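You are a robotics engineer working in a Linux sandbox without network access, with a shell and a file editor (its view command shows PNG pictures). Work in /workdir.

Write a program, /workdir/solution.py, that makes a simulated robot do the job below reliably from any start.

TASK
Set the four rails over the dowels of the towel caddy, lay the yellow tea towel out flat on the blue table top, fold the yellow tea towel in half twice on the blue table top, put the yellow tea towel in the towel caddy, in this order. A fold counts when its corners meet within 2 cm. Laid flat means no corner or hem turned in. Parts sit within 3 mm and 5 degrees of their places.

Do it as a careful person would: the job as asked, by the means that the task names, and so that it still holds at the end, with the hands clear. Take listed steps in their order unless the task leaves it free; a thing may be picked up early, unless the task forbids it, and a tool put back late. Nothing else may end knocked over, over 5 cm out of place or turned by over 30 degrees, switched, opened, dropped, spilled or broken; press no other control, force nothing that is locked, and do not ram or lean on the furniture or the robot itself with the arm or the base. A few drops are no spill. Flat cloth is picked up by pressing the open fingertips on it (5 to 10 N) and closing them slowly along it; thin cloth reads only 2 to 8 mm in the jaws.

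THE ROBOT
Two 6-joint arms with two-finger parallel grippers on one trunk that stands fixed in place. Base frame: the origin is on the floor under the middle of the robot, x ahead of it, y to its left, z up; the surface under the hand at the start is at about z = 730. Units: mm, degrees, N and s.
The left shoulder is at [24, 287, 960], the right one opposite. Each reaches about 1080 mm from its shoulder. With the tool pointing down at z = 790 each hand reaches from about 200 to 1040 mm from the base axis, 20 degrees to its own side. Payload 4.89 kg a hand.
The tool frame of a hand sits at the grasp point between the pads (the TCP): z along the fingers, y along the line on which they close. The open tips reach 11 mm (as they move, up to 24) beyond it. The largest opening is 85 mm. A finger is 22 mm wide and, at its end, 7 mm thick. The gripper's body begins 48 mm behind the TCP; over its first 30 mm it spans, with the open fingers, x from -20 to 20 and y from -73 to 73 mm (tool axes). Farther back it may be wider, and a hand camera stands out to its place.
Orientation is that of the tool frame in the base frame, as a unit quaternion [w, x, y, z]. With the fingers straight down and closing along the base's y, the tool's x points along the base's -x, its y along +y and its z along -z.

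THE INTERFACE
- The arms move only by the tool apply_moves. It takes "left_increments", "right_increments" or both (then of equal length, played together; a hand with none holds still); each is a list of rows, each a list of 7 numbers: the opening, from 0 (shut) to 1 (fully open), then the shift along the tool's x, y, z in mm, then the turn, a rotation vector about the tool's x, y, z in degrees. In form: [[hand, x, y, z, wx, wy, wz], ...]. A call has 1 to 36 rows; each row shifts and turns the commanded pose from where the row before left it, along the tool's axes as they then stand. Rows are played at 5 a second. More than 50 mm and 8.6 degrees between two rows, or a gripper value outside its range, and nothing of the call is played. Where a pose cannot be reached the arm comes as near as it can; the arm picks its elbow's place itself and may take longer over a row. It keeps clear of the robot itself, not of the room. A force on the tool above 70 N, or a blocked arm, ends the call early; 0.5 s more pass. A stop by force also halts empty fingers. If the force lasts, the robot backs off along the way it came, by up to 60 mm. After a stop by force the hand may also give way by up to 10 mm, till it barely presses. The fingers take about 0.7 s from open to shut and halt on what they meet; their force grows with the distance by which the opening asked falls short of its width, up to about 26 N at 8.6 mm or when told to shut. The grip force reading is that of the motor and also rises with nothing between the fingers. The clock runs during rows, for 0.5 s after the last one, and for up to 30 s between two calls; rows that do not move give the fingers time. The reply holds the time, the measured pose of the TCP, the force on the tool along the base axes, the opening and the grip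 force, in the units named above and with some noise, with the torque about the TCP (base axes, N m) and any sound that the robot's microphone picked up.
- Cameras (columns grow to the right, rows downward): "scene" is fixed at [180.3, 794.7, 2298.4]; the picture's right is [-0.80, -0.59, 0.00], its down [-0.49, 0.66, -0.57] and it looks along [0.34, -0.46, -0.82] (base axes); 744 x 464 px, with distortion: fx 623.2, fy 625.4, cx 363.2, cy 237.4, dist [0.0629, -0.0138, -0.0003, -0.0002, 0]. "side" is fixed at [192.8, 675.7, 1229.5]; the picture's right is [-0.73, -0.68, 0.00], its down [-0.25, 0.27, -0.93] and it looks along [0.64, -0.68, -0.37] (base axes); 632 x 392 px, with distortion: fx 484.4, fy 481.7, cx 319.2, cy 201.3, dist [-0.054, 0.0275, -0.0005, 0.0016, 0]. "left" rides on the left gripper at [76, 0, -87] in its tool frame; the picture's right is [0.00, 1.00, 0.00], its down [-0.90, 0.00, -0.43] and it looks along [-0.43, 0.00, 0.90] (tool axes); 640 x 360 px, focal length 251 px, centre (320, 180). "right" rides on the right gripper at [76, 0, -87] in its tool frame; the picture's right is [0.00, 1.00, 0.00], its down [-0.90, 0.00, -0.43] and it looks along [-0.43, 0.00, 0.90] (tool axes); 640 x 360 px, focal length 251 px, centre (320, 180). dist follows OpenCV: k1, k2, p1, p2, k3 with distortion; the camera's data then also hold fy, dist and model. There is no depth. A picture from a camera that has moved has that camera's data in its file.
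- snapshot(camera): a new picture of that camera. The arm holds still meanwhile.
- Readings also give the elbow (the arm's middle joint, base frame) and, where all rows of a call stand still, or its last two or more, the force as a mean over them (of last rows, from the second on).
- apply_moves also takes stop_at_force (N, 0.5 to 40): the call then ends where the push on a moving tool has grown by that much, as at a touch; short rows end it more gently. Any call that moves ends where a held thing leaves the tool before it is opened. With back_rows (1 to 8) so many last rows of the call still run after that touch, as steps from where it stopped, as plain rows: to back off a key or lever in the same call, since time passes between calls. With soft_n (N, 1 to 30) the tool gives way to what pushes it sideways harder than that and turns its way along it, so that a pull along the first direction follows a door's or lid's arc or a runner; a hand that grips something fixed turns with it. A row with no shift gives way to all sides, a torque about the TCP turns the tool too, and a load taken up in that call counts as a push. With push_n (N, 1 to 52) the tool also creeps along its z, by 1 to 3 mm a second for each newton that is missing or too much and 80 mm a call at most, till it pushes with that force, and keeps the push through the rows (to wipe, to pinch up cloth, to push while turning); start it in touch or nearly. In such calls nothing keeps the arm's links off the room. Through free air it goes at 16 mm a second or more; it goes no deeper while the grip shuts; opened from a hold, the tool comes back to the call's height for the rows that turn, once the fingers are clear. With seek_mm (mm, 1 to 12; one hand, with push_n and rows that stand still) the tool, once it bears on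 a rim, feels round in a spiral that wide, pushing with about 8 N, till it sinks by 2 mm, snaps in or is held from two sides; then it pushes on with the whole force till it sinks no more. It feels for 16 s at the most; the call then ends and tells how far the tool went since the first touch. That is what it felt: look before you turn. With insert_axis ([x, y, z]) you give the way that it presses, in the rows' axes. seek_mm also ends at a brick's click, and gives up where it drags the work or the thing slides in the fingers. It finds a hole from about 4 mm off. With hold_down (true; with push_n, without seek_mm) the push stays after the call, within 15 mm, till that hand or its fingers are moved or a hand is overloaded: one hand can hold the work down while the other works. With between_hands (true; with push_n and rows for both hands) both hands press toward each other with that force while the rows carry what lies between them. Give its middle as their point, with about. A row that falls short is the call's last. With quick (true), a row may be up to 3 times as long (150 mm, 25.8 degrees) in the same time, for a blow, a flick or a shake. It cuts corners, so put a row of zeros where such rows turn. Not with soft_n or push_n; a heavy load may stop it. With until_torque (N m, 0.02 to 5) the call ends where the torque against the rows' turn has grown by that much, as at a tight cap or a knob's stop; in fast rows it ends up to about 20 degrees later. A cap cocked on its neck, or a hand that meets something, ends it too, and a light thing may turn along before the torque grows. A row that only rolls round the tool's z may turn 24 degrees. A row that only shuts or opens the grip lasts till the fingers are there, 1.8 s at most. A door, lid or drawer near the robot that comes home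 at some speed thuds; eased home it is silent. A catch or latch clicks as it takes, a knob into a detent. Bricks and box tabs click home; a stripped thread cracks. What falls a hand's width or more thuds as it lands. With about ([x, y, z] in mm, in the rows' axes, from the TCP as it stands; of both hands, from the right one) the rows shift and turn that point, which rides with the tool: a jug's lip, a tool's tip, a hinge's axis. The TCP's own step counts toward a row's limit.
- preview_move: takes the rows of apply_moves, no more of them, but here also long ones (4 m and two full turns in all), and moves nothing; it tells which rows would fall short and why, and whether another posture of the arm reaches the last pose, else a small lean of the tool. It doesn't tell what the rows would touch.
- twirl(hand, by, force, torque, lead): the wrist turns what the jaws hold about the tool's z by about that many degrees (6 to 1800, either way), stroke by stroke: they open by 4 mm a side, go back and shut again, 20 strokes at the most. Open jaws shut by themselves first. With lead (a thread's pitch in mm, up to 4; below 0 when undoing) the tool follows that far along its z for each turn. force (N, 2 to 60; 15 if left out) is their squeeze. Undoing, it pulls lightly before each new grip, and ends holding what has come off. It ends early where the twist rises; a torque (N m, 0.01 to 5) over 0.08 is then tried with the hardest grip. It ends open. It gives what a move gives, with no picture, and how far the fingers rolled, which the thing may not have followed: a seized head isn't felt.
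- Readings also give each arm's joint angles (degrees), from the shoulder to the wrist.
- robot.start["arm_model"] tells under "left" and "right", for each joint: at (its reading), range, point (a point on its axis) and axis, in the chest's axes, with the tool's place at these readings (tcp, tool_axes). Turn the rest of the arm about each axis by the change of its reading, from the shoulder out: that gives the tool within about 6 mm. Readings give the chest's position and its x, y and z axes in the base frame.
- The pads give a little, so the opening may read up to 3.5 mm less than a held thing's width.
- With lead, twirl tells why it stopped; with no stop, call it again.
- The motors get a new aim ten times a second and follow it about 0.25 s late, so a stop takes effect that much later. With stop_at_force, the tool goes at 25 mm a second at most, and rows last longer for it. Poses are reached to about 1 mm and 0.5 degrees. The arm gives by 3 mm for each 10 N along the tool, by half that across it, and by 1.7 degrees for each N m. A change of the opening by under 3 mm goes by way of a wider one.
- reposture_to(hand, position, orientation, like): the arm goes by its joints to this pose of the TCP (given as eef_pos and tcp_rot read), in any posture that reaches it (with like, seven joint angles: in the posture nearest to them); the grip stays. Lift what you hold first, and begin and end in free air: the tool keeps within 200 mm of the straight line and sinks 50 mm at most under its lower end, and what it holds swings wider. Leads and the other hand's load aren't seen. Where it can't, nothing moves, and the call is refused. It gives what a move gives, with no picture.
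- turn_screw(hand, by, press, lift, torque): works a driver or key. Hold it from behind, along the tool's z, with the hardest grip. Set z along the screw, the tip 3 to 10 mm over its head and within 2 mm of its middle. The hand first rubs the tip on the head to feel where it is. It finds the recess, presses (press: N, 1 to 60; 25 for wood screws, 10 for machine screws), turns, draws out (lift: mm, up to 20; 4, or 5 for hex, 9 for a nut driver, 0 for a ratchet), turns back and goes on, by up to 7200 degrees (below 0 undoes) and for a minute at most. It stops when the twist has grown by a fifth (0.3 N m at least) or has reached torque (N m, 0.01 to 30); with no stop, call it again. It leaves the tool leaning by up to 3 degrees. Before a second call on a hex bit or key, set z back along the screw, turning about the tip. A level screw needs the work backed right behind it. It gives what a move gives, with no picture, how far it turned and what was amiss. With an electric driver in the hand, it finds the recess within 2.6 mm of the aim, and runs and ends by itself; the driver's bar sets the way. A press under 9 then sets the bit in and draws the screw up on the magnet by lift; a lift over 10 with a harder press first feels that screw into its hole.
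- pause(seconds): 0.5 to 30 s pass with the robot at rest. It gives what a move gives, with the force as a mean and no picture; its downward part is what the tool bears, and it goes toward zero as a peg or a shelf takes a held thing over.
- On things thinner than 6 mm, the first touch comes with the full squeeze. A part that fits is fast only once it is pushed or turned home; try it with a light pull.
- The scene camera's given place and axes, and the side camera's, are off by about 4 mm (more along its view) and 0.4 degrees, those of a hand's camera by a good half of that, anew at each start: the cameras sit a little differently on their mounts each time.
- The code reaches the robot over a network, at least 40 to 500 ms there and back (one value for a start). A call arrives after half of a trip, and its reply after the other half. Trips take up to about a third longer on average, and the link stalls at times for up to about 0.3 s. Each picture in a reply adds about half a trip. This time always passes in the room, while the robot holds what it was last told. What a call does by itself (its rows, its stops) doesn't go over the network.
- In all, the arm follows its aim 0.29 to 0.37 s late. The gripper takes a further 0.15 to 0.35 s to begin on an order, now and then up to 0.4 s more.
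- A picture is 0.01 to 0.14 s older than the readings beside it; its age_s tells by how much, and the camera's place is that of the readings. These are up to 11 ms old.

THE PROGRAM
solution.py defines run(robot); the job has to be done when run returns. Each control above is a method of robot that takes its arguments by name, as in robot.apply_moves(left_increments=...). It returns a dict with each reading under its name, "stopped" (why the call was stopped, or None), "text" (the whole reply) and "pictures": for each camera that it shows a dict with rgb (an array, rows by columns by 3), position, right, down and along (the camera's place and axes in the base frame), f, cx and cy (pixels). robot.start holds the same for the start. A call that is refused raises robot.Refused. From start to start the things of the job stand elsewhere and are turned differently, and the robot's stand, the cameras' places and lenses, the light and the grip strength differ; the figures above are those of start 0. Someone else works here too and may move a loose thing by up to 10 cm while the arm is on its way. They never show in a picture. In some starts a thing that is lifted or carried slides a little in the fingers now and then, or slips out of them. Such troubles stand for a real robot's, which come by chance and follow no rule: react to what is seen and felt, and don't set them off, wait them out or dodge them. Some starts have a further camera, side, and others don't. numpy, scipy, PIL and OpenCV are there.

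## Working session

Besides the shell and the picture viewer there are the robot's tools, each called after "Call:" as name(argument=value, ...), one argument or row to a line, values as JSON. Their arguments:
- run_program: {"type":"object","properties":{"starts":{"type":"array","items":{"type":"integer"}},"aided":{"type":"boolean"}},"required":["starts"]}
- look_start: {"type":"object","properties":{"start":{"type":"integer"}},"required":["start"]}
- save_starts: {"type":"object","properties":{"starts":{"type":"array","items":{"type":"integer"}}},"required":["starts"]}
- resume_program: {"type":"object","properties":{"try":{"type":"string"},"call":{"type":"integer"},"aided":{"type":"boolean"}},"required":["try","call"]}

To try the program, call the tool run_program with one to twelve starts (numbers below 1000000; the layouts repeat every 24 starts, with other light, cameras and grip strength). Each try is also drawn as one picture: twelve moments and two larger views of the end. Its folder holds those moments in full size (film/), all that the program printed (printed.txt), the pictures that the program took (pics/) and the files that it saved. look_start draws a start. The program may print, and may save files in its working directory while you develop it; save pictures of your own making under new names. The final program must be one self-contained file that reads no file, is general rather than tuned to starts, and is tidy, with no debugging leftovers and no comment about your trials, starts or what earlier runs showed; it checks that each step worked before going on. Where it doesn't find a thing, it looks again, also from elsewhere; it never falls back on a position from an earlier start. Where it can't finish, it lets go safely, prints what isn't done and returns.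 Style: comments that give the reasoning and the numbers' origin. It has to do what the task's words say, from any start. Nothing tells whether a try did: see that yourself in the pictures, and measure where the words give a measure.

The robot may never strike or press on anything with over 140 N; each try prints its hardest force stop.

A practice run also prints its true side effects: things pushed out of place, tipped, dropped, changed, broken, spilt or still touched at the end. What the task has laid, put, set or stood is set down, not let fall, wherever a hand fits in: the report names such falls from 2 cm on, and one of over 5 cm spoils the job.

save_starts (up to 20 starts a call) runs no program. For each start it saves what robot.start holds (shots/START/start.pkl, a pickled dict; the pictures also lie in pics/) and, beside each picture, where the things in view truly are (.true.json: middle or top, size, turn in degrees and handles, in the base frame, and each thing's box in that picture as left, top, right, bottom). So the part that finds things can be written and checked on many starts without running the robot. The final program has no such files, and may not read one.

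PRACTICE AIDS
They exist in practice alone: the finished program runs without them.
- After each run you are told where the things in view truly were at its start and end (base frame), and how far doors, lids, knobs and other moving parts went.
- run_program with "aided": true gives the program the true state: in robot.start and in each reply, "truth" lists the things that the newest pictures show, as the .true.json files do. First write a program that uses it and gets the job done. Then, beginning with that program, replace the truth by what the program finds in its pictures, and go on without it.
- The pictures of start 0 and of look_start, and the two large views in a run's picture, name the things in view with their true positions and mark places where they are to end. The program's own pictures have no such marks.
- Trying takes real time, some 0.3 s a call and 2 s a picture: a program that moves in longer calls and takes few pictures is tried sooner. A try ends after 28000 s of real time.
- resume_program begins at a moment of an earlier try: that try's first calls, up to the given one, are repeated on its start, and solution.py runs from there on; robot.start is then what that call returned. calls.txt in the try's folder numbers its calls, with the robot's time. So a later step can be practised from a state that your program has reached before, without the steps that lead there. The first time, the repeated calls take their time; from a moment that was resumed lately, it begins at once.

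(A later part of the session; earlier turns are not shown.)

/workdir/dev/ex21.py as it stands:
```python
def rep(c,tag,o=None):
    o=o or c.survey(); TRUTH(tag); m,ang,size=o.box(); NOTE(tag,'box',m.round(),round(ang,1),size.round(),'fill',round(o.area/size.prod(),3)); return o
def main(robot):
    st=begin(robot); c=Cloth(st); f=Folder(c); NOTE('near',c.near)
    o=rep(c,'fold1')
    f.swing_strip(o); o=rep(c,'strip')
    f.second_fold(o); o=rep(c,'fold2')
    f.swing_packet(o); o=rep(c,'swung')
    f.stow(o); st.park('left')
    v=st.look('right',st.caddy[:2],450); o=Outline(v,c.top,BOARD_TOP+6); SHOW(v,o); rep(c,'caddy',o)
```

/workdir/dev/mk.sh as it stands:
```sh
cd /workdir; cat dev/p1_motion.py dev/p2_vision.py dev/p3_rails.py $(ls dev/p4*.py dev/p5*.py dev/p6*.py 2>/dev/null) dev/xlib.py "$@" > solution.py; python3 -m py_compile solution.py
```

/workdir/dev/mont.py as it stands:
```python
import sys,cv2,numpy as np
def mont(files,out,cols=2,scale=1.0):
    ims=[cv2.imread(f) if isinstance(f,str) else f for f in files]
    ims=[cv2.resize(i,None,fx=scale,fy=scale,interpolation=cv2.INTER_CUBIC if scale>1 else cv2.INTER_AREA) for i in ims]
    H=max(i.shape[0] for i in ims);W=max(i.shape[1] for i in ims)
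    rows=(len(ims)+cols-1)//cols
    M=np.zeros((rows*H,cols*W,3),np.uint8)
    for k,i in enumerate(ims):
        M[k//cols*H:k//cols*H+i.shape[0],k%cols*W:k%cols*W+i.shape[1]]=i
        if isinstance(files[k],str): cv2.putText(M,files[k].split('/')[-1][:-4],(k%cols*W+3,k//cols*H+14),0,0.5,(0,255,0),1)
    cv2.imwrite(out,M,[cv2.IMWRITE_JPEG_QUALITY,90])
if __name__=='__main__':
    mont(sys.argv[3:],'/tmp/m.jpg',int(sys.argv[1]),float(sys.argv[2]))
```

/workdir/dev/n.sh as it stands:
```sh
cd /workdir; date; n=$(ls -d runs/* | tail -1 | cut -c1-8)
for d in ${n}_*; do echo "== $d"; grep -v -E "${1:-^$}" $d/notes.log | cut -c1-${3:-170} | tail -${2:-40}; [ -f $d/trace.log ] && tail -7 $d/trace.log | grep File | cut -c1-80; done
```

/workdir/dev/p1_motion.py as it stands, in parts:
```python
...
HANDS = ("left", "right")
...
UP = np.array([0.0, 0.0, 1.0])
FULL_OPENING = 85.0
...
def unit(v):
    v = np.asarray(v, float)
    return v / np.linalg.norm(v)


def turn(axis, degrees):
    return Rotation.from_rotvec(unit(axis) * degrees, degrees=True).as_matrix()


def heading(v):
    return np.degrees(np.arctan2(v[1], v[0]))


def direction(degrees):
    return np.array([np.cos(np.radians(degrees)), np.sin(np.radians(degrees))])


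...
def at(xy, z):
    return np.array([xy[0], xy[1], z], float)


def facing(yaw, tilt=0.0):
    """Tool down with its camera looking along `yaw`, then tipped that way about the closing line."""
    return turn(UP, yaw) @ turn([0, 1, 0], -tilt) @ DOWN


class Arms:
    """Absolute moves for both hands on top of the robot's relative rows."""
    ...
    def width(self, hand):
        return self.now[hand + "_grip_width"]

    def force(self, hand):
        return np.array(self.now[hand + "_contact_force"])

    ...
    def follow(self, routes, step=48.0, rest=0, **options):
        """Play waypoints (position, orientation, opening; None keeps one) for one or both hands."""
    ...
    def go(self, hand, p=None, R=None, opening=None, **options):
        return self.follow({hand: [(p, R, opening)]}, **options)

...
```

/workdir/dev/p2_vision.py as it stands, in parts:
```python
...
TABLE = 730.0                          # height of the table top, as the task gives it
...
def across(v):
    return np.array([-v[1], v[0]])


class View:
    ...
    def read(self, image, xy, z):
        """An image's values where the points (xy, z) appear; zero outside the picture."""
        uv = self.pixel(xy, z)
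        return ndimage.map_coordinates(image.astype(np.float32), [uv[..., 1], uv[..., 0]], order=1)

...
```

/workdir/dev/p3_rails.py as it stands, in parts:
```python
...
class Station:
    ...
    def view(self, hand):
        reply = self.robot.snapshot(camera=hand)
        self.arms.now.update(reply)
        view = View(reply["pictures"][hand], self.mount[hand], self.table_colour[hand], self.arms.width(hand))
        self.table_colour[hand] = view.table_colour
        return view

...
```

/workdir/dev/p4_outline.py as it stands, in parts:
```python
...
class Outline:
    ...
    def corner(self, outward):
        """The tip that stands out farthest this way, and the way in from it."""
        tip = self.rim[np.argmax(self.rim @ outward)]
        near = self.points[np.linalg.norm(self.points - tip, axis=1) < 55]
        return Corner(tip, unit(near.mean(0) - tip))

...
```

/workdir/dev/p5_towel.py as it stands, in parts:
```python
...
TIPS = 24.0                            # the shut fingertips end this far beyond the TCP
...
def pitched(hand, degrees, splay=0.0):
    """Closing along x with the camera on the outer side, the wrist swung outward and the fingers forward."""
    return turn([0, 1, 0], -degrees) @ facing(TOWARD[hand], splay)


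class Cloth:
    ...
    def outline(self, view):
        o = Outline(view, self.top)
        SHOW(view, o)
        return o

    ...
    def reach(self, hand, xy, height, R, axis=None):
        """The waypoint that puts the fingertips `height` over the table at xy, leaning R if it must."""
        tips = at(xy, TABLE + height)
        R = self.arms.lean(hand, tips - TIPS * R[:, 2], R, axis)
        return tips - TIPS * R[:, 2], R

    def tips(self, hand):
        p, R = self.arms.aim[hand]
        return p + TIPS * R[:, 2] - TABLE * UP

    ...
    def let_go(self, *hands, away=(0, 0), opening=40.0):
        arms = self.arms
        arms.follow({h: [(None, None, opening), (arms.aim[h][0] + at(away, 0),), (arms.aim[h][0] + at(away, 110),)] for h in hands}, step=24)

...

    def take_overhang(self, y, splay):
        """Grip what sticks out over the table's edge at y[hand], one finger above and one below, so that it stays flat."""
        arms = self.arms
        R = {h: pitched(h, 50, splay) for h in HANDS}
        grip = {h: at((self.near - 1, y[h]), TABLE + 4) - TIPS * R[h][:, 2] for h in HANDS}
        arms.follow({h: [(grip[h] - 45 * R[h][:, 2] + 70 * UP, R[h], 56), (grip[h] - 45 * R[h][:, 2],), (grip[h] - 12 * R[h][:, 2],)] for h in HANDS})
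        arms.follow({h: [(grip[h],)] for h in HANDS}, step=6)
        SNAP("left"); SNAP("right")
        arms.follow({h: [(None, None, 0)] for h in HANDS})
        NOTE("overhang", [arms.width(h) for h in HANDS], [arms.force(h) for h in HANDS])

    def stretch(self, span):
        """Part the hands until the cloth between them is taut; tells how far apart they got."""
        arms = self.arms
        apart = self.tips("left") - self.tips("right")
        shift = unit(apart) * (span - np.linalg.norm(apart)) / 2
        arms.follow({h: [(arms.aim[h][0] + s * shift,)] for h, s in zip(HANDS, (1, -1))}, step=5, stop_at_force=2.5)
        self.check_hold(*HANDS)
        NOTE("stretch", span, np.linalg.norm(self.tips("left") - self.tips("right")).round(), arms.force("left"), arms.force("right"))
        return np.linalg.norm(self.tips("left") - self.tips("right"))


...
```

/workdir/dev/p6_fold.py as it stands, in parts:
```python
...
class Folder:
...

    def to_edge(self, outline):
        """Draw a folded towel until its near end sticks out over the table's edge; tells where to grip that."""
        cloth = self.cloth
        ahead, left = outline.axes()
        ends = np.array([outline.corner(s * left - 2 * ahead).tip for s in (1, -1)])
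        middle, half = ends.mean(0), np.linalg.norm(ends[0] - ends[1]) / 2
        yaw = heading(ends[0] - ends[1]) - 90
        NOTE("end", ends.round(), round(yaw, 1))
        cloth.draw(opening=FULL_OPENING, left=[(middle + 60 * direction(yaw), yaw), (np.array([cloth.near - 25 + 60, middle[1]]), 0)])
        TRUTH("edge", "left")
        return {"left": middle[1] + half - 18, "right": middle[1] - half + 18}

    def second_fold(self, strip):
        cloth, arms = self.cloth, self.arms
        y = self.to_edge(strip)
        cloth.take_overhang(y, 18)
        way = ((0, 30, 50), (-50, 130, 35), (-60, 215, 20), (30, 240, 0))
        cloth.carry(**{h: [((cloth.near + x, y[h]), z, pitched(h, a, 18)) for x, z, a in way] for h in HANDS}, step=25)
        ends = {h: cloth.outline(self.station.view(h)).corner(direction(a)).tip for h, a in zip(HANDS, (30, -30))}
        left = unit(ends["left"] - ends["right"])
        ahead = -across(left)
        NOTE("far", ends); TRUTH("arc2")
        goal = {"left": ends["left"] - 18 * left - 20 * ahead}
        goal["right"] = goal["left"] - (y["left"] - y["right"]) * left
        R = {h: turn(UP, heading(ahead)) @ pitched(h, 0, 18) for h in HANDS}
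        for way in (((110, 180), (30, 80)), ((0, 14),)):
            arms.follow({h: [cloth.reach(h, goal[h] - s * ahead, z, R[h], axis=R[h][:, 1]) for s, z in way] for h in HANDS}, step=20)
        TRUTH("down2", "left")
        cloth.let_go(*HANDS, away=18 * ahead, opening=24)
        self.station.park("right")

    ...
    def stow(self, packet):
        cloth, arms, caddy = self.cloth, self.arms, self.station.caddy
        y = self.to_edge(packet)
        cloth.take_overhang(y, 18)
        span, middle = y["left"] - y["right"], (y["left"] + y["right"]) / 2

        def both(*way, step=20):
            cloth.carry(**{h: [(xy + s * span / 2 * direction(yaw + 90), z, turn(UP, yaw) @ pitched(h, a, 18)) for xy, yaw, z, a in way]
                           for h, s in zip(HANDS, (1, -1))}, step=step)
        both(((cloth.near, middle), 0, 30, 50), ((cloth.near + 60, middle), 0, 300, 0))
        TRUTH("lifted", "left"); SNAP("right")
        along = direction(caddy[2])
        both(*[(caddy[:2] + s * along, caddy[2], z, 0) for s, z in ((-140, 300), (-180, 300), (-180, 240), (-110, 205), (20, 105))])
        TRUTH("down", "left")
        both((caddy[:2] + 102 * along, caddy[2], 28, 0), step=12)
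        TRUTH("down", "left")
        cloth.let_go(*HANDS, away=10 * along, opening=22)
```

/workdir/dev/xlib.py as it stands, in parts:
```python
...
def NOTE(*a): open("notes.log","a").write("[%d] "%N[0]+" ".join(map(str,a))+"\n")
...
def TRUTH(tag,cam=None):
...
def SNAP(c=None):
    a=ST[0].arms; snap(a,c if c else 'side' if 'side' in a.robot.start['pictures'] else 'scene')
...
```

View /tmp/m.jpg

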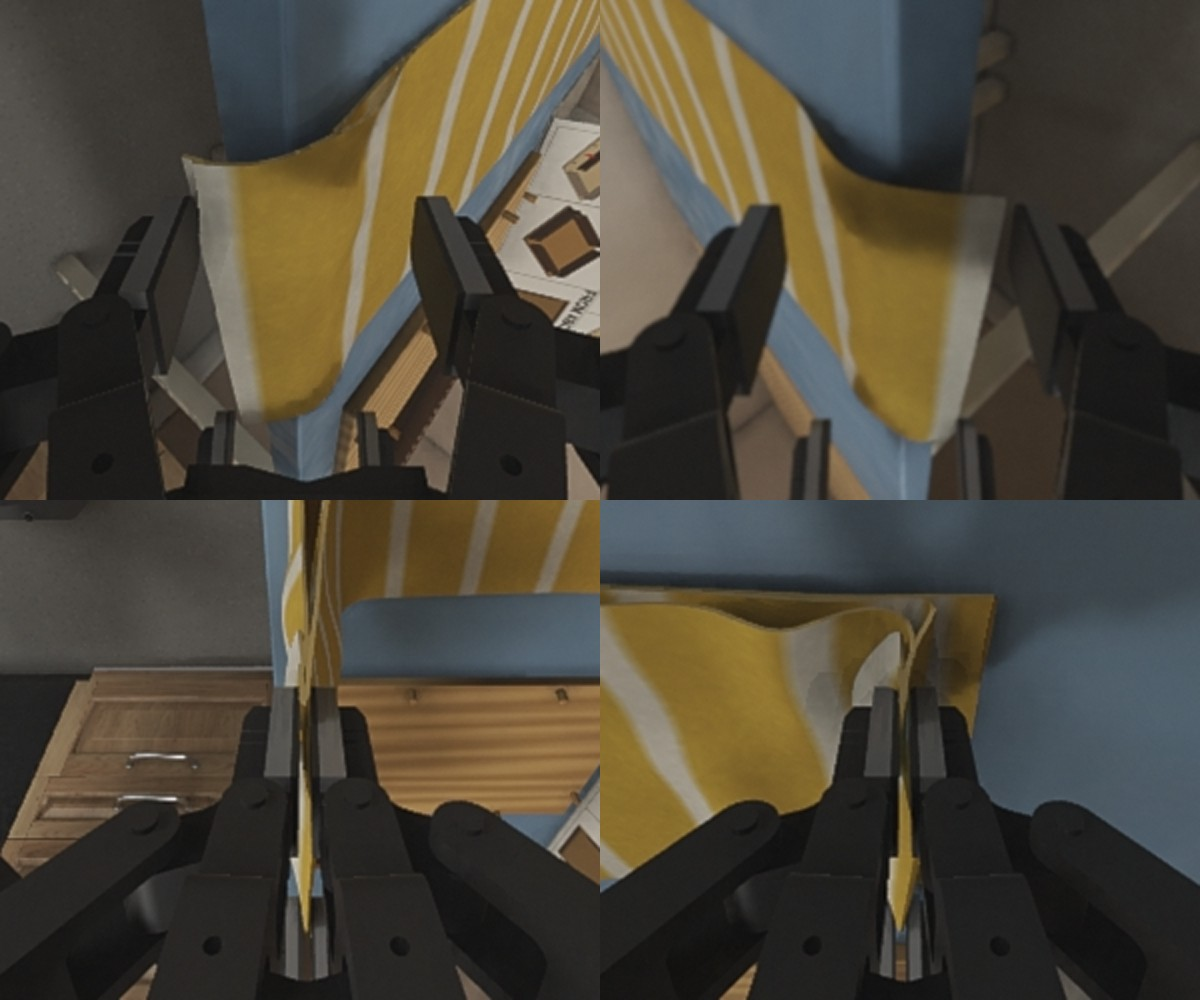

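```bash
cd /workdir && python3 - <<'E'
p='/workdir/dev/p5_towel.py'; s=open(p).read()
i=s.index("    def take_overhang("); j=s.index("    def stretch(")
s=s[:i]+'''    def take_overhang(self, y, splay):
        """Grip what sticks out over the table's edge at y[hand], one finger above and one below, so that it stays flat."""
        arms = self.arms

        def lower_tip(hand, back, height, opening):
            R = pitched(hand, 50, splay)
            upward = R[:, 1] * np.sign(R[2, 1])
            beyond = TIPS - 13 * (opening / FULL_OPENING) ** 2
            return at((self.near - back, y[hand]), TABLE + height) - beyond * R[:, 2] + opening / 2 * upward, R, opening

        arms.follow({h: [lower_tip(h, 45, 60, 70), lower_tip(h, 45, -40, 70), lower_tip(h, 12, -40, 70)] for h in HANDS})
        arms.follow({h: [lower_tip(h, 5, -38, 70), lower_tip(h, 5, 5, 70)] for h in HANDS}, step=8)
        SNAP("left"); SNAP("right")
        arms.follow({h: [lower_tip(h, 5, 5, opening) for opening in range(60, -1, -10)] for h in HANDS}, rest=3)
        NOTE("overhang", [arms.width(h) for h in HANDS], [arms.force(h) for h in HANDS])

'''+s[j:]
s=s.replace('''        arms.follow({h: [(None, None, opening), (arms.aim[h][0] + at(away, 0),), (arms.aim[h][0] + at(away, 110),)] for h in hands}, step=24)''','''        arms.follow({h: [(None, None, opening)] + [self.reach(h, self.tips(h)[:2] + away, self.tips(h)[2] + up, arms.aim[h][1]) for up in (3, 110)]
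                     for h in hands}, step=24)''')
open(p,'w').write(s)
p='/workdir/dev/p6_fold.py'; s=open(p).read()
s=s.replace("(-50, 130, 35), (-60, 215, 20)","(-50, 130, 35), (-70, 225, 20)")
open(p,'w').write(s)
E
sh dev/mk.sh dev/ex21.py
```

```text
(no output)
```

Call:
resume_program(
  try="runs/035_start4",
  call=126,
  aided=true,
)

```text
start 4: the program ran to its end; ended at 400 s after 70 calls; force stops 0; side effects: none; picture: runs/039_start4/film.png
truly, at the start (base frame, mm): caddy rail middle [730.0, -300.0, 750.0], turned -1.0 degrees; caddy rail middle [717.0, -342.0, 750.0], turned -2.0 degrees; caddy rail middle [775.0, -382.0, 750.0], turned 0.0 degrees; caddy rail middle [799.0, -450.0, 750.0], turned 9.0 degrees; yellow tea towel middle [811.0, 307.0, 754.0], its own corners [[887.0, 383.0, 731.0], [885.0, 245.0, 731.0], [824.0, 245.0, 803.0], [783.0, 405.0, 731.0]], 22% lying open; blue table top top [860.0, 10.0, 730.0], turned -90.0 degrees; towel caddy top [785.0, -125.0, 742.0], turned -90.0 degrees; towel caddy middle [785.0, -125.0, 743.0], turned -90.0 degrees
truly, at the end (base frame, mm): caddy rail middle [730.0, -300.0, 750.0], turned -1.0 degrees; caddy rail middle [717.0, -342.0, 750.0], turned -2.0 degrees; caddy rail middle [775.0, -382.0, 750.0], turned 0.0 degrees; caddy rail middle [799.0, -450.0, 750.0], turned 9.0 degrees; yellow tea towel middle [752.0, -149.0, 748.0], its own corners [[885.0, -221.0, 747.0], [919.0, -219.0, 744.0], [920.0, -216.0, 743.0], [735.0, -180.0, 743.0]], 33% lying open; blue table top top [860.0, 10.0, 730.0], turned -90.0 degrees; towel caddy top [785.0, -125.0, 742.0], turned -90.0 degrees; towel caddy middle [785.0, -125.0, 743.0], turned -90.0 degrees; caddy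 leaflet middle [1044.0, -180.0, 870.0], turned -90.0 degrees
```

```bash
cd /workdir && sh dev/n.sh "spot|fit" 60; d=$(ls -d runs/* | tail -1); python3 dev/mont.py 4 0.55 $(ls $d/pics/*.png | tail -16)
```

```text
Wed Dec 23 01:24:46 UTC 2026
== runs/039_start4
[8] near 584.226339257061
[10] TRUE fold1 [[614,531,733],[614,37,732],[617,34,731],[616,532,732]] 0.5 742.0 [2, 494, 4, 498]
[10] fold1 box [698. 286.] 90.6 [491. 186.] fill 0.936
[21] TRUE strip [[1100,272,733],[610,271,732],[607,268,731],[1101,270,732]] 0.52 739.0 [2, 490, 4, 494]
[21] strip box [847. 183.] 0.0 [468. 180.] fill 0.963
[21] end [[614. 268.]
 [613.  96.]] -0.5
[26] TRUE edge [[1051,274,733],[561,272,720],[564,269,711],[1052,272,732]] 0.5 739.0 [2, 490, 10, 488]
[31] overhang [2.9, 3.0] [array([2.3, 0. , 7.1]), array([3. , 0.2, 5.5])]
[34] far {'left': array([860.22633926, 280.14732341]), 'right': array([869.22633926, 107.64732341])}
[34] TRUE arc2 [[859,282,733],[615,270,993],[614,267,996],[860,281,732]] 0.27 996.0 [2, 357, 4, 361]
[37] TRUE down2 [[847,284,733],[838,282,766],[838,280,767],[849,282,732]] 0.24 769.0 [3, 34, 2, 37]
[42] TRUE fold2 [[848,284,732],[876,284,731],[875,281,733],[850,282,731]] 0.27 747.0 [3, 28, 4, 25]
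[42] fold2 box [755. 195.] 3.2 [253. 181.] fill 0.948
[48] TRUE swung [[634,64,732],[607,66,731],[608,69,733],[632,66,731]] 0.27 747.0 [3, 27, 4, 24]
[48] swung box [734. 153.] 178.2 [254. 182.] fill 0.958
[48] end [[614. 247.]
 [608.  73.]] -2.0
[53] TRUE edge [[585,65,732],[560,67,722],[559,70,729],[583,67,731]] 0.27 747.0 [3, 27, 8, 24]
[58] overhang [2.4, 4.5] [array([-2.7, -0.3,  3.1]), array([1.8, 0.9, 6.7])]
[60] TRUE lifted [[649,66,1024],[649,70,1055],[650,72,1053],[663,3,731]] 0.08 1056.0 [300, 31, 3, 330]
[63] TRUE down [[803,-222,828],[804,-218,859],[805,-216,857],[717,-188,743]] 0.25 860.0 [126, 31, 3, 147]
[65] TRUE down [[884,-221,750],[884,-217,781],[885,-215,779],[735,-180,743]] 0.3 782.0 [155, 31, 3, 158]
[70] TRUE caddy [[885,-221,747],[919,-219,744],[920,-216,743],[735,-180,743]] 0.33 778.0 [156, 34, 3, 188]
[70] caddy box [ 764. -146.] 0.4 [294. 205.] fill 0.838
```

View /tmp/m.jpg

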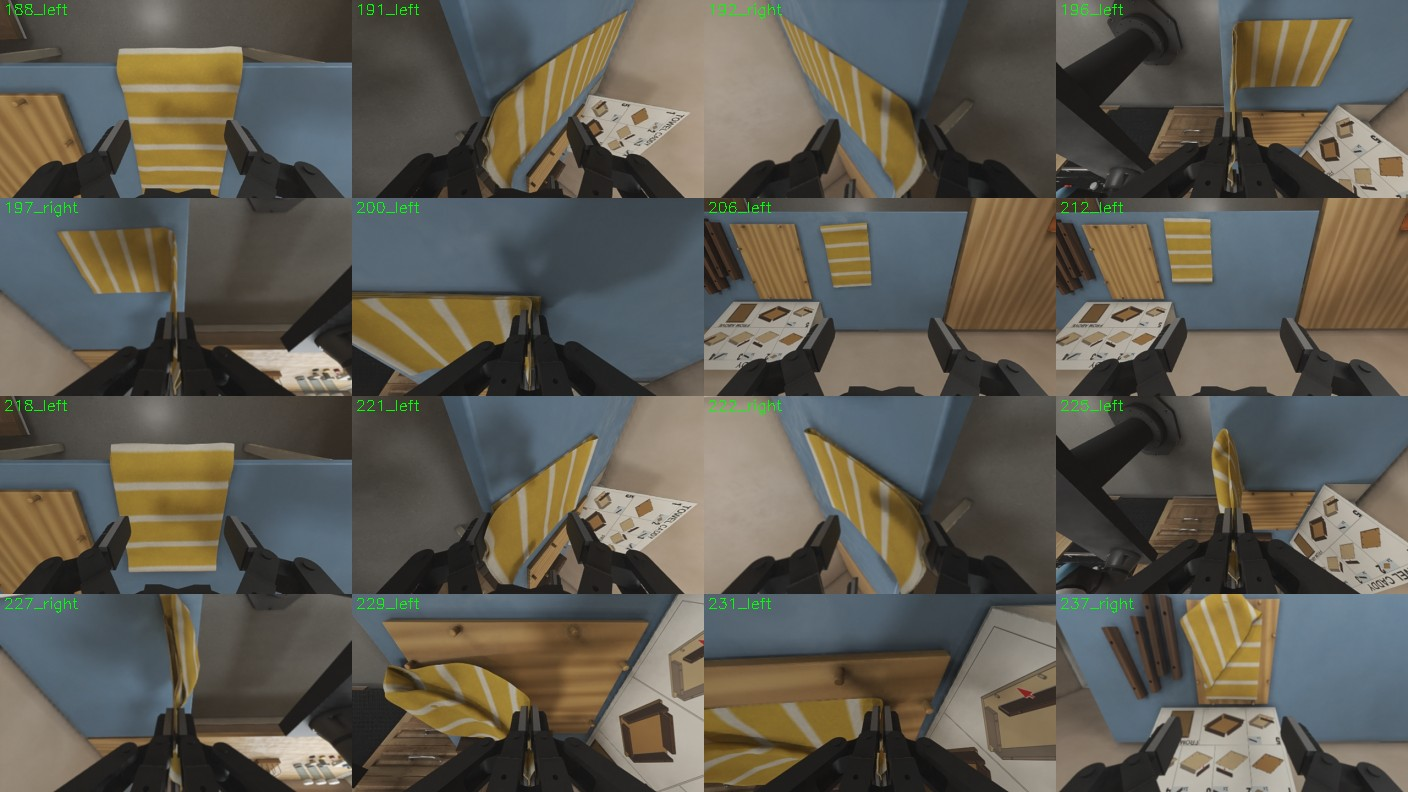

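```bash
cd /workdir && python3 - <<'E'
p='/workdir/dev/p6_fold.py'; s=open(p).read()
i=s.index('        ends = {h: cloth.outline(self.station.view(h))'); j=s.index('        TRUTH("down2", "left")')
s=s[:i]+'''        for way in (((140, 170), (85, 85)), ((36, 14),)):
            ends = {h: cloth.outline(self.station.view(h)).corner(direction(a)).tip for h, a in zip(HANDS, (30, -30))}
            left = unit(ends["left"] - ends["right"])
            ahead = -across(left)
            NOTE("far", ends); TRUTH("arc2")
            goal = {"left": ends["left"] - 18 * left}
            goal["right"] = goal["left"] - (y["left"] - y["right"]) * left
            R = {h: turn(UP, heading(ahead)) @ pitched(h, 0, 18) for h in HANDS}
            arms.follow({h: [cloth.reach(h, goal[h] - s * ahead, z, R[h], axis=R[h][:, 1]) for s, z in way] for h in HANDS}, step=20)
'''+s[j:]
s=s.replace("def to_edge(self, outline):","def to_edge(self, outline, overhang):").replace("cloth.near - 25 + 60","cloth.near - overhang + 60").replace("self.to_edge(strip)","self.to_edge(strip, 22)").replace("self.to_edge(packet)","self.to_edge(packet, 28)")
s=s.replace("102 * along","88 * along")
open(p,'w').write(s)
p='/workdir/dev/p5_towel.py'; s=open(p).read()
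s=s.replace("lower_tip(h, 45, -40, 70), lower_tip(h, 12, -40, 70)","lower_tip(h, 45, -44, 74), lower_tip(h, 12, -44, 74)").replace("lower_tip(h, 45, 60, 70)","lower_tip(h, 45, 60, 74)").replace("lower_tip(h, 5, -38, 70), lower_tip(h, 5, 5, 70)","lower_tip(h, 5, -42, 74), lower_tip(h, 5, 5, 74)")
open(p,'w').write(s)
E
sh dev/mk.sh dev/ex21.py
```

```text
(no output)
```

Call:
resume_program(
  try="runs/035_start4",
  call=126,
  aided=true,
)

```text
start 4: the program ran to its end; ended at 412 s after 74 calls; force stops 0; side effects: none; picture: runs/040_start4/film.png
truly, at the start (base frame, mm): caddy rail middle [730.0, -300.0, 750.0], turned -1.0 degrees; caddy rail middle [717.0, -342.0, 750.0], turned -2.0 degrees; caddy rail middle [775.0, -382.0, 750.0], turned 0.0 degrees; caddy rail middle [799.0, -450.0, 750.0], turned 9.0 degrees; yellow tea towel middle [811.0, 307.0, 754.0], its own corners [[887.0, 383.0, 731.0], [885.0, 245.0, 731.0], [824.0, 245.0, 803.0], [783.0, 405.0, 731.0]], 22% lying open; blue table top top [860.0, 10.0, 730.0], turned -90.0 degrees; towel caddy top [785.0, -125.0, 742.0], turned -90.0 degrees; towel caddy middle [785.0, -125.0, 743.0], turned -90.0 degrees
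truly, at the end (base frame, mm): caddy rail middle [730.0, -300.0, 750.0], turned -1.0 degrees; caddy rail middle [717.0, -342.0, 750.0], turned -2.0 degrees; caddy rail middle [775.0, -382.0, 750.0], turned 0.0 degrees; caddy rail middle [799.0, -450.0, 750.0], turned 9.0 degrees; yellow tea towel middle [789.0, -134.0, 745.0], its own corners [[909.0, -218.0, 746.0], [910.0, -216.0, 745.0], [907.0, -216.0, 743.0], [907.0, -217.0, 747.0]], 26% lying open; blue table top top [860.0, 10.0, 730.0], turned -90.0 degrees; towel caddy top [785.0, -125.0, 742.0], turned -90.0 degrees; towel caddy middle [785.0, -125.0, 743.0], turned -90.0 degrees; caddy leaflet middle [1044.0, -180.0, 870.0], turned -90.0 degrees
```

```bash
cd /workdir && sh dev/n.sh "spot|fit" 60; d=$(ls -d runs/* | tail -1); python3 dev/mont.py 4 0.55 $(ls $d/pics/*.png | tail -12)
```

```text
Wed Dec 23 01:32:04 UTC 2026
== runs/040_start4
[10] near 586.8017972690764
[12] TRUE fold1 [[614,531,733],[614,37,732],[617,34,731],[616,532,732]] 0.5 742.0 [2, 494, 4, 498]
[12] fold1 box [696. 287.] 90.6 [491. 185.] fill 0.929
[23] TRUE strip [[1105,268,733],[614,271,732],[611,268,731],[1105,266,732]] 0.52 739.0 [2, 491, 4, 494]
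[23] strip box [849. 181.] 180.0 [471. 179.] fill 0.97
[23] end [[617. 266.]
 [615.  92.]] -0.5
[28] TRUE edge [[1055,273,733],[563,271,727],[564,269,717],[1056,272,732]] 0.51 738.0 [2, 492, 10, 492]
[33] overhang [2.7, 2.9] [array([2.2, 0.5, 8.7]), array([ 2.1, -0.6,  6.9])]
[36] far {'left': array([867.30179727, 278.20085379]), 'right': array([874.80179727, 107.20085379])}
[36] TRUE arc2 [[866,281,733],[617,268,989],[616,265,990],[867,280,732]] 0.28 990.0 [2, 357, 3, 360]
[39] far {'left': array([865.80179727, 278.20085379]), 'right': array([873.30179727, 105.70085379])}
[39] TRUE arc2 [[866,281,733],[783,278,835],[783,275,837],[867,280,732]] 0.26 837.0 [2, 132, 4, 135]
[41] TRUE down2 [[868,281,740],[831,281,765],[830,278,766],[869,279,734]] 0.26 766.0 [6, 45, 3, 50]
[46] TRUE fold2 [[869,282,732],[867,280,734],[868,278,736],[870,280,731]] 0.26 748.0 [2, 3, 3, 6]
[46] fold2 box [749. 193.] 2.0 [246. 182.] fill 0.964
[52] TRUE swung [[614,61,732],[616,62,734],[616,65,736],[613,63,731]] 0.25 747.0 [2, 3, 4, 6]
[52] swung box [737. 151.] 178.5 [243. 182.] fill 0.962
[52] end [[618. 242.]
 [617.  68.]] -0.5
[57] TRUE edge [[560,64,718],[560,66,723],[559,69,725],[559,66,717]] 0.25 747.0 [2, 5, 4, 9]
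[62] overhang [4.4, 4.7] [array([ 1.4, -0.7,  5.9]), array([ 3.7, -1.4, 14. ])]
[64] TRUE lifted [[645,62,1044],[646,64,1045],[647,62,1036],[644,64,1045]] 0.05 1054.0 [2, 2, 9, 10]
[67] TRUE down [[804,-219,851],[805,-216,852],[806,-218,843],[803,-217,852]] 0.19 858.0 [2, 3, 9, 10]
[69] TRUE down [[872,-217,780],[873,-215,781],[874,-217,772],[871,-216,780]] 0.23 782.0 [1, 2, 9, 9]
[74] TRUE caddy [[909,-218,746],[910,-216,745],[907,-216,743],[907,-217,747]] 0.26 759.0 [2, 2, 4, 4]
[74] caddy box [ 787. -131.] 0.0 [250. 183.] fill 0.844
```

View /tmp/m.jpg

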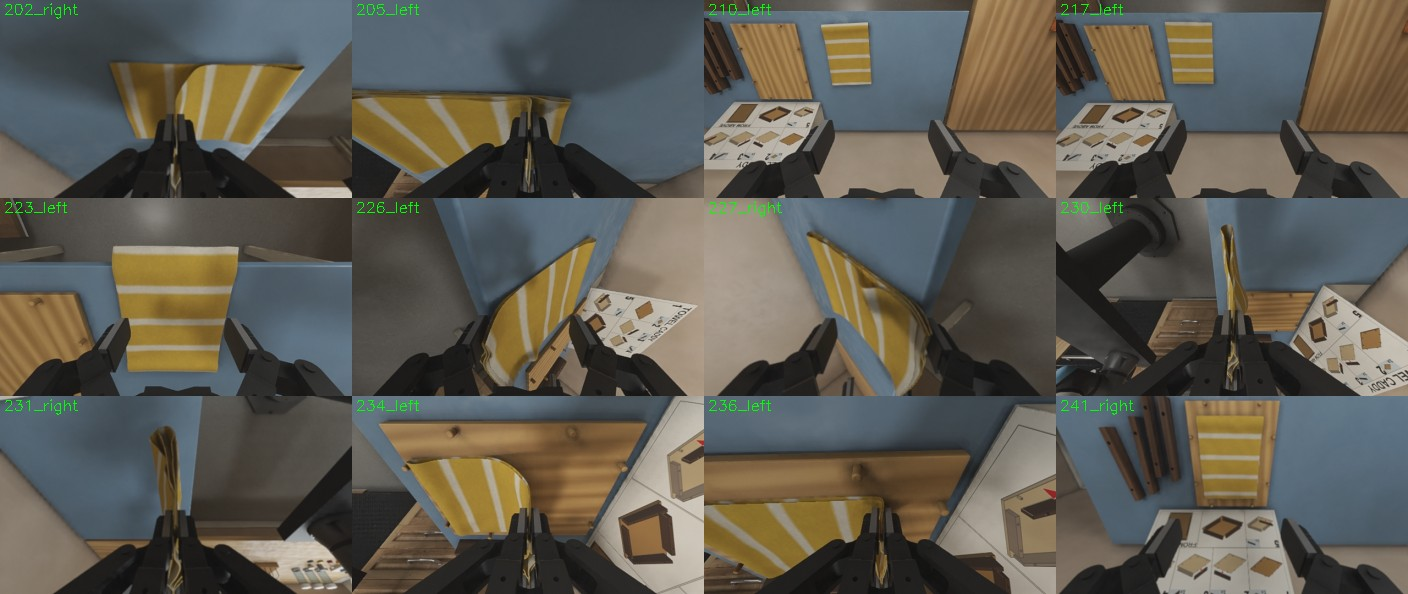

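```bash
cd /workdir && cat > dev/ex22.py <<'E'
def main(robot):
    a=Arms(robot)
    a.follow({'left':[([600,430,950],facing(-90))],'right':[([600,-300,950],facing(-90))]})
    h='right'
    for y in (-50,0,50,100,150,200,250):
        out=[]
        for splay in (0,10,18):
            R=turn([0,1,0],-50)@facing(-90,-splay)
            p=np.array([590,y,735])
            rows,_=a.rows({h:[(p+[-40,0,100],R),(p+[-40,0,-10],),(p,),(p+[-100,0,240],turn([0,1,0],-20)@facing(-90,-splay))]},48)
            t=robot.preview_move(**{h+'_increments':rows[h]})['text']
            out.append(t[:60].replace('\n',' '))
        NOTE(h,y,' | '.join(out))
    R=turn([0,1,0],-50)@facing(-90,-18)
    a.go(h,[540,215,850],R); NOTE(a.now['right_joint angles'])
    a.go('left',[540,365,850],pitched('left',50,18)); NOTE(a.now['left_joint angles'])
E
sh dev/mk.sh dev/ex22.py
```

```text
(no output)
```

Call:
resume_program(
  try="runs/035_start4",
  call=126,
  aided=true,
)

```text
start 4: the program ran to its end; ended at 265 s after 24 calls; force stops 0; side effects: none; picture: runs/041_start4/film.png
truly, at the start (base frame, mm): caddy rail middle [730.0, -300.0, 750.0], turned -1.0 degrees; caddy rail middle [717.0, -342.0, 750.0], turned -2.0 degrees; caddy rail middle [775.0, -382.0, 750.0], turned 0.0 degrees; caddy rail middle [799.0, -450.0, 750.0], turned 9.0 degrees; yellow tea towel middle [811.0, 307.0, 754.0], its own corners [[887.0, 383.0, 731.0], [885.0, 245.0, 731.0], [824.0, 245.0, 803.0], [783.0, 405.0, 731.0]], 22% lying open; blue table top top [860.0, 10.0, 730.0], turned -90.0 degrees; towel caddy top [785.0, -125.0, 742.0], turned -90.0 degrees; towel caddy middle [785.0, -125.0, 743.0], turned -90.0 degrees
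truly, at the end (base frame, mm): caddy rail middle [730.0, -300.0, 750.0], turned -1.0 degrees; caddy rail middle [717.0, -342.0, 750.0], turned -2.0 degrees; caddy rail middle [775.0, -382.0, 750.0], turned 0.0 degrees; caddy rail middle [799.0, -450.0, 750.0], turned 9.0 degrees; yellow tea towel middle [692.0, 283.0, 732.0], its own corners [[614.0, 531.0, 733.0], [614.0, 37.0, 732.0], [617.0, 34.0, 731.0], [616.0, 532.0, 732.0]], 50% lying open; blue table top top [860.0, 10.0, 730.0], turned -90.0 degrees; towel caddy top [785.0, -125.0, 742.0], turned -90.0 degrees; towel caddy middle [785.0, -125.0, 743.0], turned -90.0 degrees
```

```bash
cd /workdir && sh dev/n.sh "spot|fit" 60 220
```

```text
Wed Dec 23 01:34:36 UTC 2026
== runs/041_start4
[4] right -50 every row is in reach | every row is in reach | every row is in reach
[7] right 0 every row is in reach | every row is in reach | every row is in reach
[10] right 50 every row is in reach | every row is in reach | every row is in reach
[13] right 100 every row is in reach | every row is in reach | every row is in reach
[16] right 150 every row is in reach | every row is in reach | every row is in reach
[19] right 200 every row is in reach | every row is in reach | every row is in reach
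[22] right 250 every row is in reach | every row is in reach | every row is in reach
[23] [49.5, 49.7, 0.0, 92.8, 191.5, 110.9, 121.7]
[24] [-29.2, 29.7, 0.0, 152.9, 221.2, 51.6, -113.5]
```

```bash
cd /workdir; ls dev; wc -l dev/p*.py dev/xlib.py; cat dev/mk.sh dev/n.sh dev/r.sh; cat dev/p1_motion.py
```

```text
base0.py
cam.py
ex1.py
ex10.py
ex11.py
ex12.py
ex13.py
ex14.py
ex15.py
ex16.py
ex17.py
ex18.py
ex19.py
ex2.py
ex20.py
ex21.py
ex22.py
ex3.py
ex4.py
ex5.py
ex6.py
ex7.py
ex8.py
ex9.py
kin.py
last.sh
mk.sh
mont.py
n.sh
p1_motion.py
p2_vision.py
p3_rails.py
p4_outline.py
p5_towel.py
p6_fold.py
r.sh
xlib.py
  171 dev/p1_motion.py
  248 dev/p2_vision.py
  316 dev/p3_rails.py
  113 dev/p4_outline.py
  276 dev/p5_towel.py
   95 dev/p6_fold.py
   78 dev/xlib.py
 1297 total
cd /workdir; cat dev/p1_motion.py dev/p2_vision.py dev/p3_rails.py $(ls dev/p4*.py dev/p5*.py dev/p6*.py 2>/dev/null) dev/xlib.py "$@" > solution.py; python3 -m py_compile solution.py
cd /workdir; date; n=$(ls -d runs/* | tail -1 | cut -c1-8)
for d in ${n}_*; do echo "== $d"; grep -v -E "${1:-^$}" $d/notes.log | cut -c1-${3:-170} | tail -${2:-40}; [ -f $d/trace.log ] && tail -7 $d/trace.log | grep File | cut -c1-80; done
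# montage of plan pictures: last $1 per start of the latest run
cd /workdir; n=$(ls -d runs/* | tail -1 | cut -c1-8)
python3 - "$n" "$@" <<'P'
import sys,glob,cv2,numpy as np
sys.path.insert(0,'dev'); from mont import mont
n,k=sys.argv[1],int(sys.argv[2]); sc=float(sys.argv[3]) if len(sys.argv)>3 else 0.5
cols=int(sys.argv[4]) if len(sys.argv)>4 else k
ims=[]
for d in sorted(glob.glob(n+'_*')):
    fs=sorted(glob.glob(d+'/o*.png'))[-k:]
    for f in fs:
        i=cv2.imread(f)[30:400,100:660].copy(); cv2.putText(i,d.split('start')[1]+':'+f[-8:-4],(3,24),0,0.9,(0,255,0),2); ims.append(i)
    ims+=[np.zeros((370,560,3),np.uint8)]*(k-len(fs))
mont(ims,'/tmp/m.jpg',cols,sc)
P
import collections
import contextlib
import copy
import itertools

import numpy as np
import cv2
from scipy import ndimage, optimize
from scipy.spatial.transform import Rotation

HANDS = ("left", "right")
DOWN = np.diag([-1.0, 1.0, -1.0])      # fingers down, closing along the base's y
UP = np.array([0.0, 0.0, 1.0])
FULL_OPENING = 85.0


class Trouble(Exception):
    """A step did not work; the caller looks again and tries anew."""


class Slipped(Trouble):
    """What a hand held has left it."""


def unit(v):
    v = np.asarray(v, float)
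    return v / np.linalg.norm(v)


def turn(axis, degrees):
    return Rotation.from_rotvec(unit(axis) * degrees, degrees=True).as_matrix()


def heading(v):
    return np.degrees(np.arctan2(v[1], v[0]))


def direction(degrees):
    return np.array([np.cos(np.radians(degrees)), np.sin(np.radians(degrees))])


def wrap(degrees, period=360.0):
    return (degrees + period / 2) % period - period / 2


def at(xy, z):
    return np.array([xy[0], xy[1], z], float)


def facing(yaw, tilt=0.0):
    """Tool down with its camera looking along `yaw`, then tipped that way about the closing line."""
    return turn(UP, yaw) @ turn([0, 1, 0], -tilt) @ DOWN


class Arms:
    """Absolute moves for both hands on top of the robot's relative rows."""

    def __init__(self, robot):
        self.robot = robot
        self.now = dict(robot.start)
        self.aim = {h: self.pose(h) for h in HANDS}
        self.opening = {h: FULL_OPENING if self.width(h) > 20 else 0.0 for h in HANDS}
        self.base = {"left": np.array([60., 420, 960]), "right": np.array([60., -420, 960])}

    def pose(self, hand):
        w, x, y, z = self.now[hand + "_tcp_rot"]
        return np.array(self.now[hand + "_eef_pos"]), Rotation.from_quat([x, y, z, w]).as_matrix()

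    def width(self, hand):
        return self.now[hand + "_grip_width"]

    def force(self, hand):
        return np.array(self.now[hand + "_contact_force"])

    def stretch(self, hand, p, R):
        """How far upper arm and forearm (817 mm together) must reach for this pose."""
        side = 1 if hand == "right" else -1
        wrist = np.asarray(p) - 242 * R[:, 2] - self.base[hand]
        plane = np.arctan2(wrist[1], wrist[0]) - side * np.arcsin(134 / np.hypot(*wrist[:2]))
        across = np.array([-np.sin(plane), np.cos(plane), 0])
        return np.linalg.norm(wrist - side * 134 * across - 100 * unit(np.cross(R[:, 2], across)))

    def lean(self, hand, p, R=DOWN, axis=None, limit=795):
        """R, tipped outward (about `axis`, if given) just as far as reaching p calls for."""
        out = np.asarray(p) - self.base[hand]
        outward = np.array([out[1], -out[0], 0.0])
        axis = outward if axis is None else axis * np.sign(axis @ outward)
        choices = [turn(axis, t) @ R for t in range(0, 88, 3)]
        reach = np.array([self.stretch(hand, p, c) for c in choices])
        return choices[int(np.argmax(reach <= max(limit, reach.min())))]

    def send(self, rows, **options):
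        reply = self.robot.apply_moves(**{h + "_increments": r for h, r in rows.items()}, **options)
        self.now.update(reply)
        return reply

    def rows(self, routes, step):
        rows = {h: [] for h in routes}
        state = {h: (*self.aim[h], self.opening[h]) for h in routes}
        for leg in zip(*routes.values()):
            legs, count = {}, 1
            for h, goal in zip(routes, leg):
                goal = list(goal) + [None] * (3 - len(goal))
                p, R, opening = (old if new is None else new for old, new in zip(state[h], goal))
                spin = Rotation.from_matrix(state[h][1].T @ R).as_rotvec(degrees=True)
                shift = np.asarray(p, float) - state[h][0]
                legs[h] = (shift, spin, state[h][1], opening)
                count = max(count, int(np.ceil(np.linalg.norm(shift) / step)), int(np.ceil(np.linalg.norm(spin) / 8.4)))
                state[h] = (np.asarray(p, float), R, opening)
            for h, (shift, spin, R, opening) in legs.items():
                for _ in range(count):
                    rows[h].append([float(v) for v in (opening / FULL_OPENING, *(R.T @ shift / count), *(spin / count))])
                    R = R @ Rotation.from_rotvec(spin / count, degrees=True).as_matrix()
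        return rows, state

    def follow(self, routes, step=48.0, rest=0, **options):
        """Play waypoints (position, orientation, opening; None keeps one) for one or both hands."""
        rows, goal = self.rows(routes, step)
        for h in rows:
            rows[h] += [[rows[h][-1][0]] + [0.0] * 6] * rest
            self.opening[h] = goal[h][2]
        for first in range(0, len(next(iter(rows.values()))), 36):
            reply = self.send({h: r[first:first + 36] for h, r in rows.items()}, **options)
            short = "out of reach" in reply["text"]
            if reply["stopped"] or short:
                break
        for h in routes:
            self.aim[h] = self.pose(h) if short or reply["stopped"] or "push_n" in options else goal[h][:2]
            LOG(h, np.round(goal[h][0], 1), reply[h + "_eef_pos"], reply[h + "_contact_force"], reply[h + "_grip_width"], reply[h + "_grip_force"], reply["time"], N[0], (reply["stopped"] or "")[:70])
        why = reply["stopped"] or ""
        if short:
            raise Trouble([line for line in reply["text"].split("\n") if "out of reach" in line][0])
        if "left the tool" in why:
            raise Slipped(why)
        if why and "as much as was asked" not in why:
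            raise Trouble(why)
        return bool(why)

    def go(self, hand, p=None, R=None, opening=None, **options):
        return self.follow({hand: [(p, R, opening)]}, **options)

    def trim(self, hand, p, R, within=0.35):
        """The arm lands up to 3 mm off its aim; nudge it until the readings agree."""
        for _ in range(4):
            self.aim[hand] = q, Q = self.pose(hand)
            if np.linalg.norm((q - p)[:2]) < within and Rotation.from_matrix(Q.T @ R).magnitude() * 70 < within:
                return
            self.go(hand, p, R)

    def rise(self, hand, z, **options):
        p = self.aim[hand][0]
        self.go(hand, at(p, max(p[2], z)), **options)

    def get_clear(self, hand, z):
        """Open and rise after trouble, whatever else is reported on the way."""
        for _ in range(3):
            with contextlib.suppress(Trouble):
                if self.opening[hand] < 25:
                    self.go(hand, opening=self.width(hand) + 25)
                p, R = self.aim[hand]
                if p[2] < z:
                    self.go(hand, at(p, z), self.lean(hand, at(p, z), R, limit=805))
                return

    def press(self, hand, force, rows=3, **options):
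        """Push straight down with this force. Ending early is the normal outcome of a seek."""
        down = [float(v) for v in self.pose(hand)[1].T @ -UP]
        still = [[self.opening[hand] / FULL_OPENING] + [0.0] * 6] * rows
        reply = self.send({hand: still}, push_n=force, insert_axis=down, **options)
        self.aim[hand] = self.pose(hand)
        LOG(hand, "press", force, options, reply[hand + "_eef_pos"], reply[hand + "_contact_force"], reply["time"], (reply["stopped"] or "")[:80])
```

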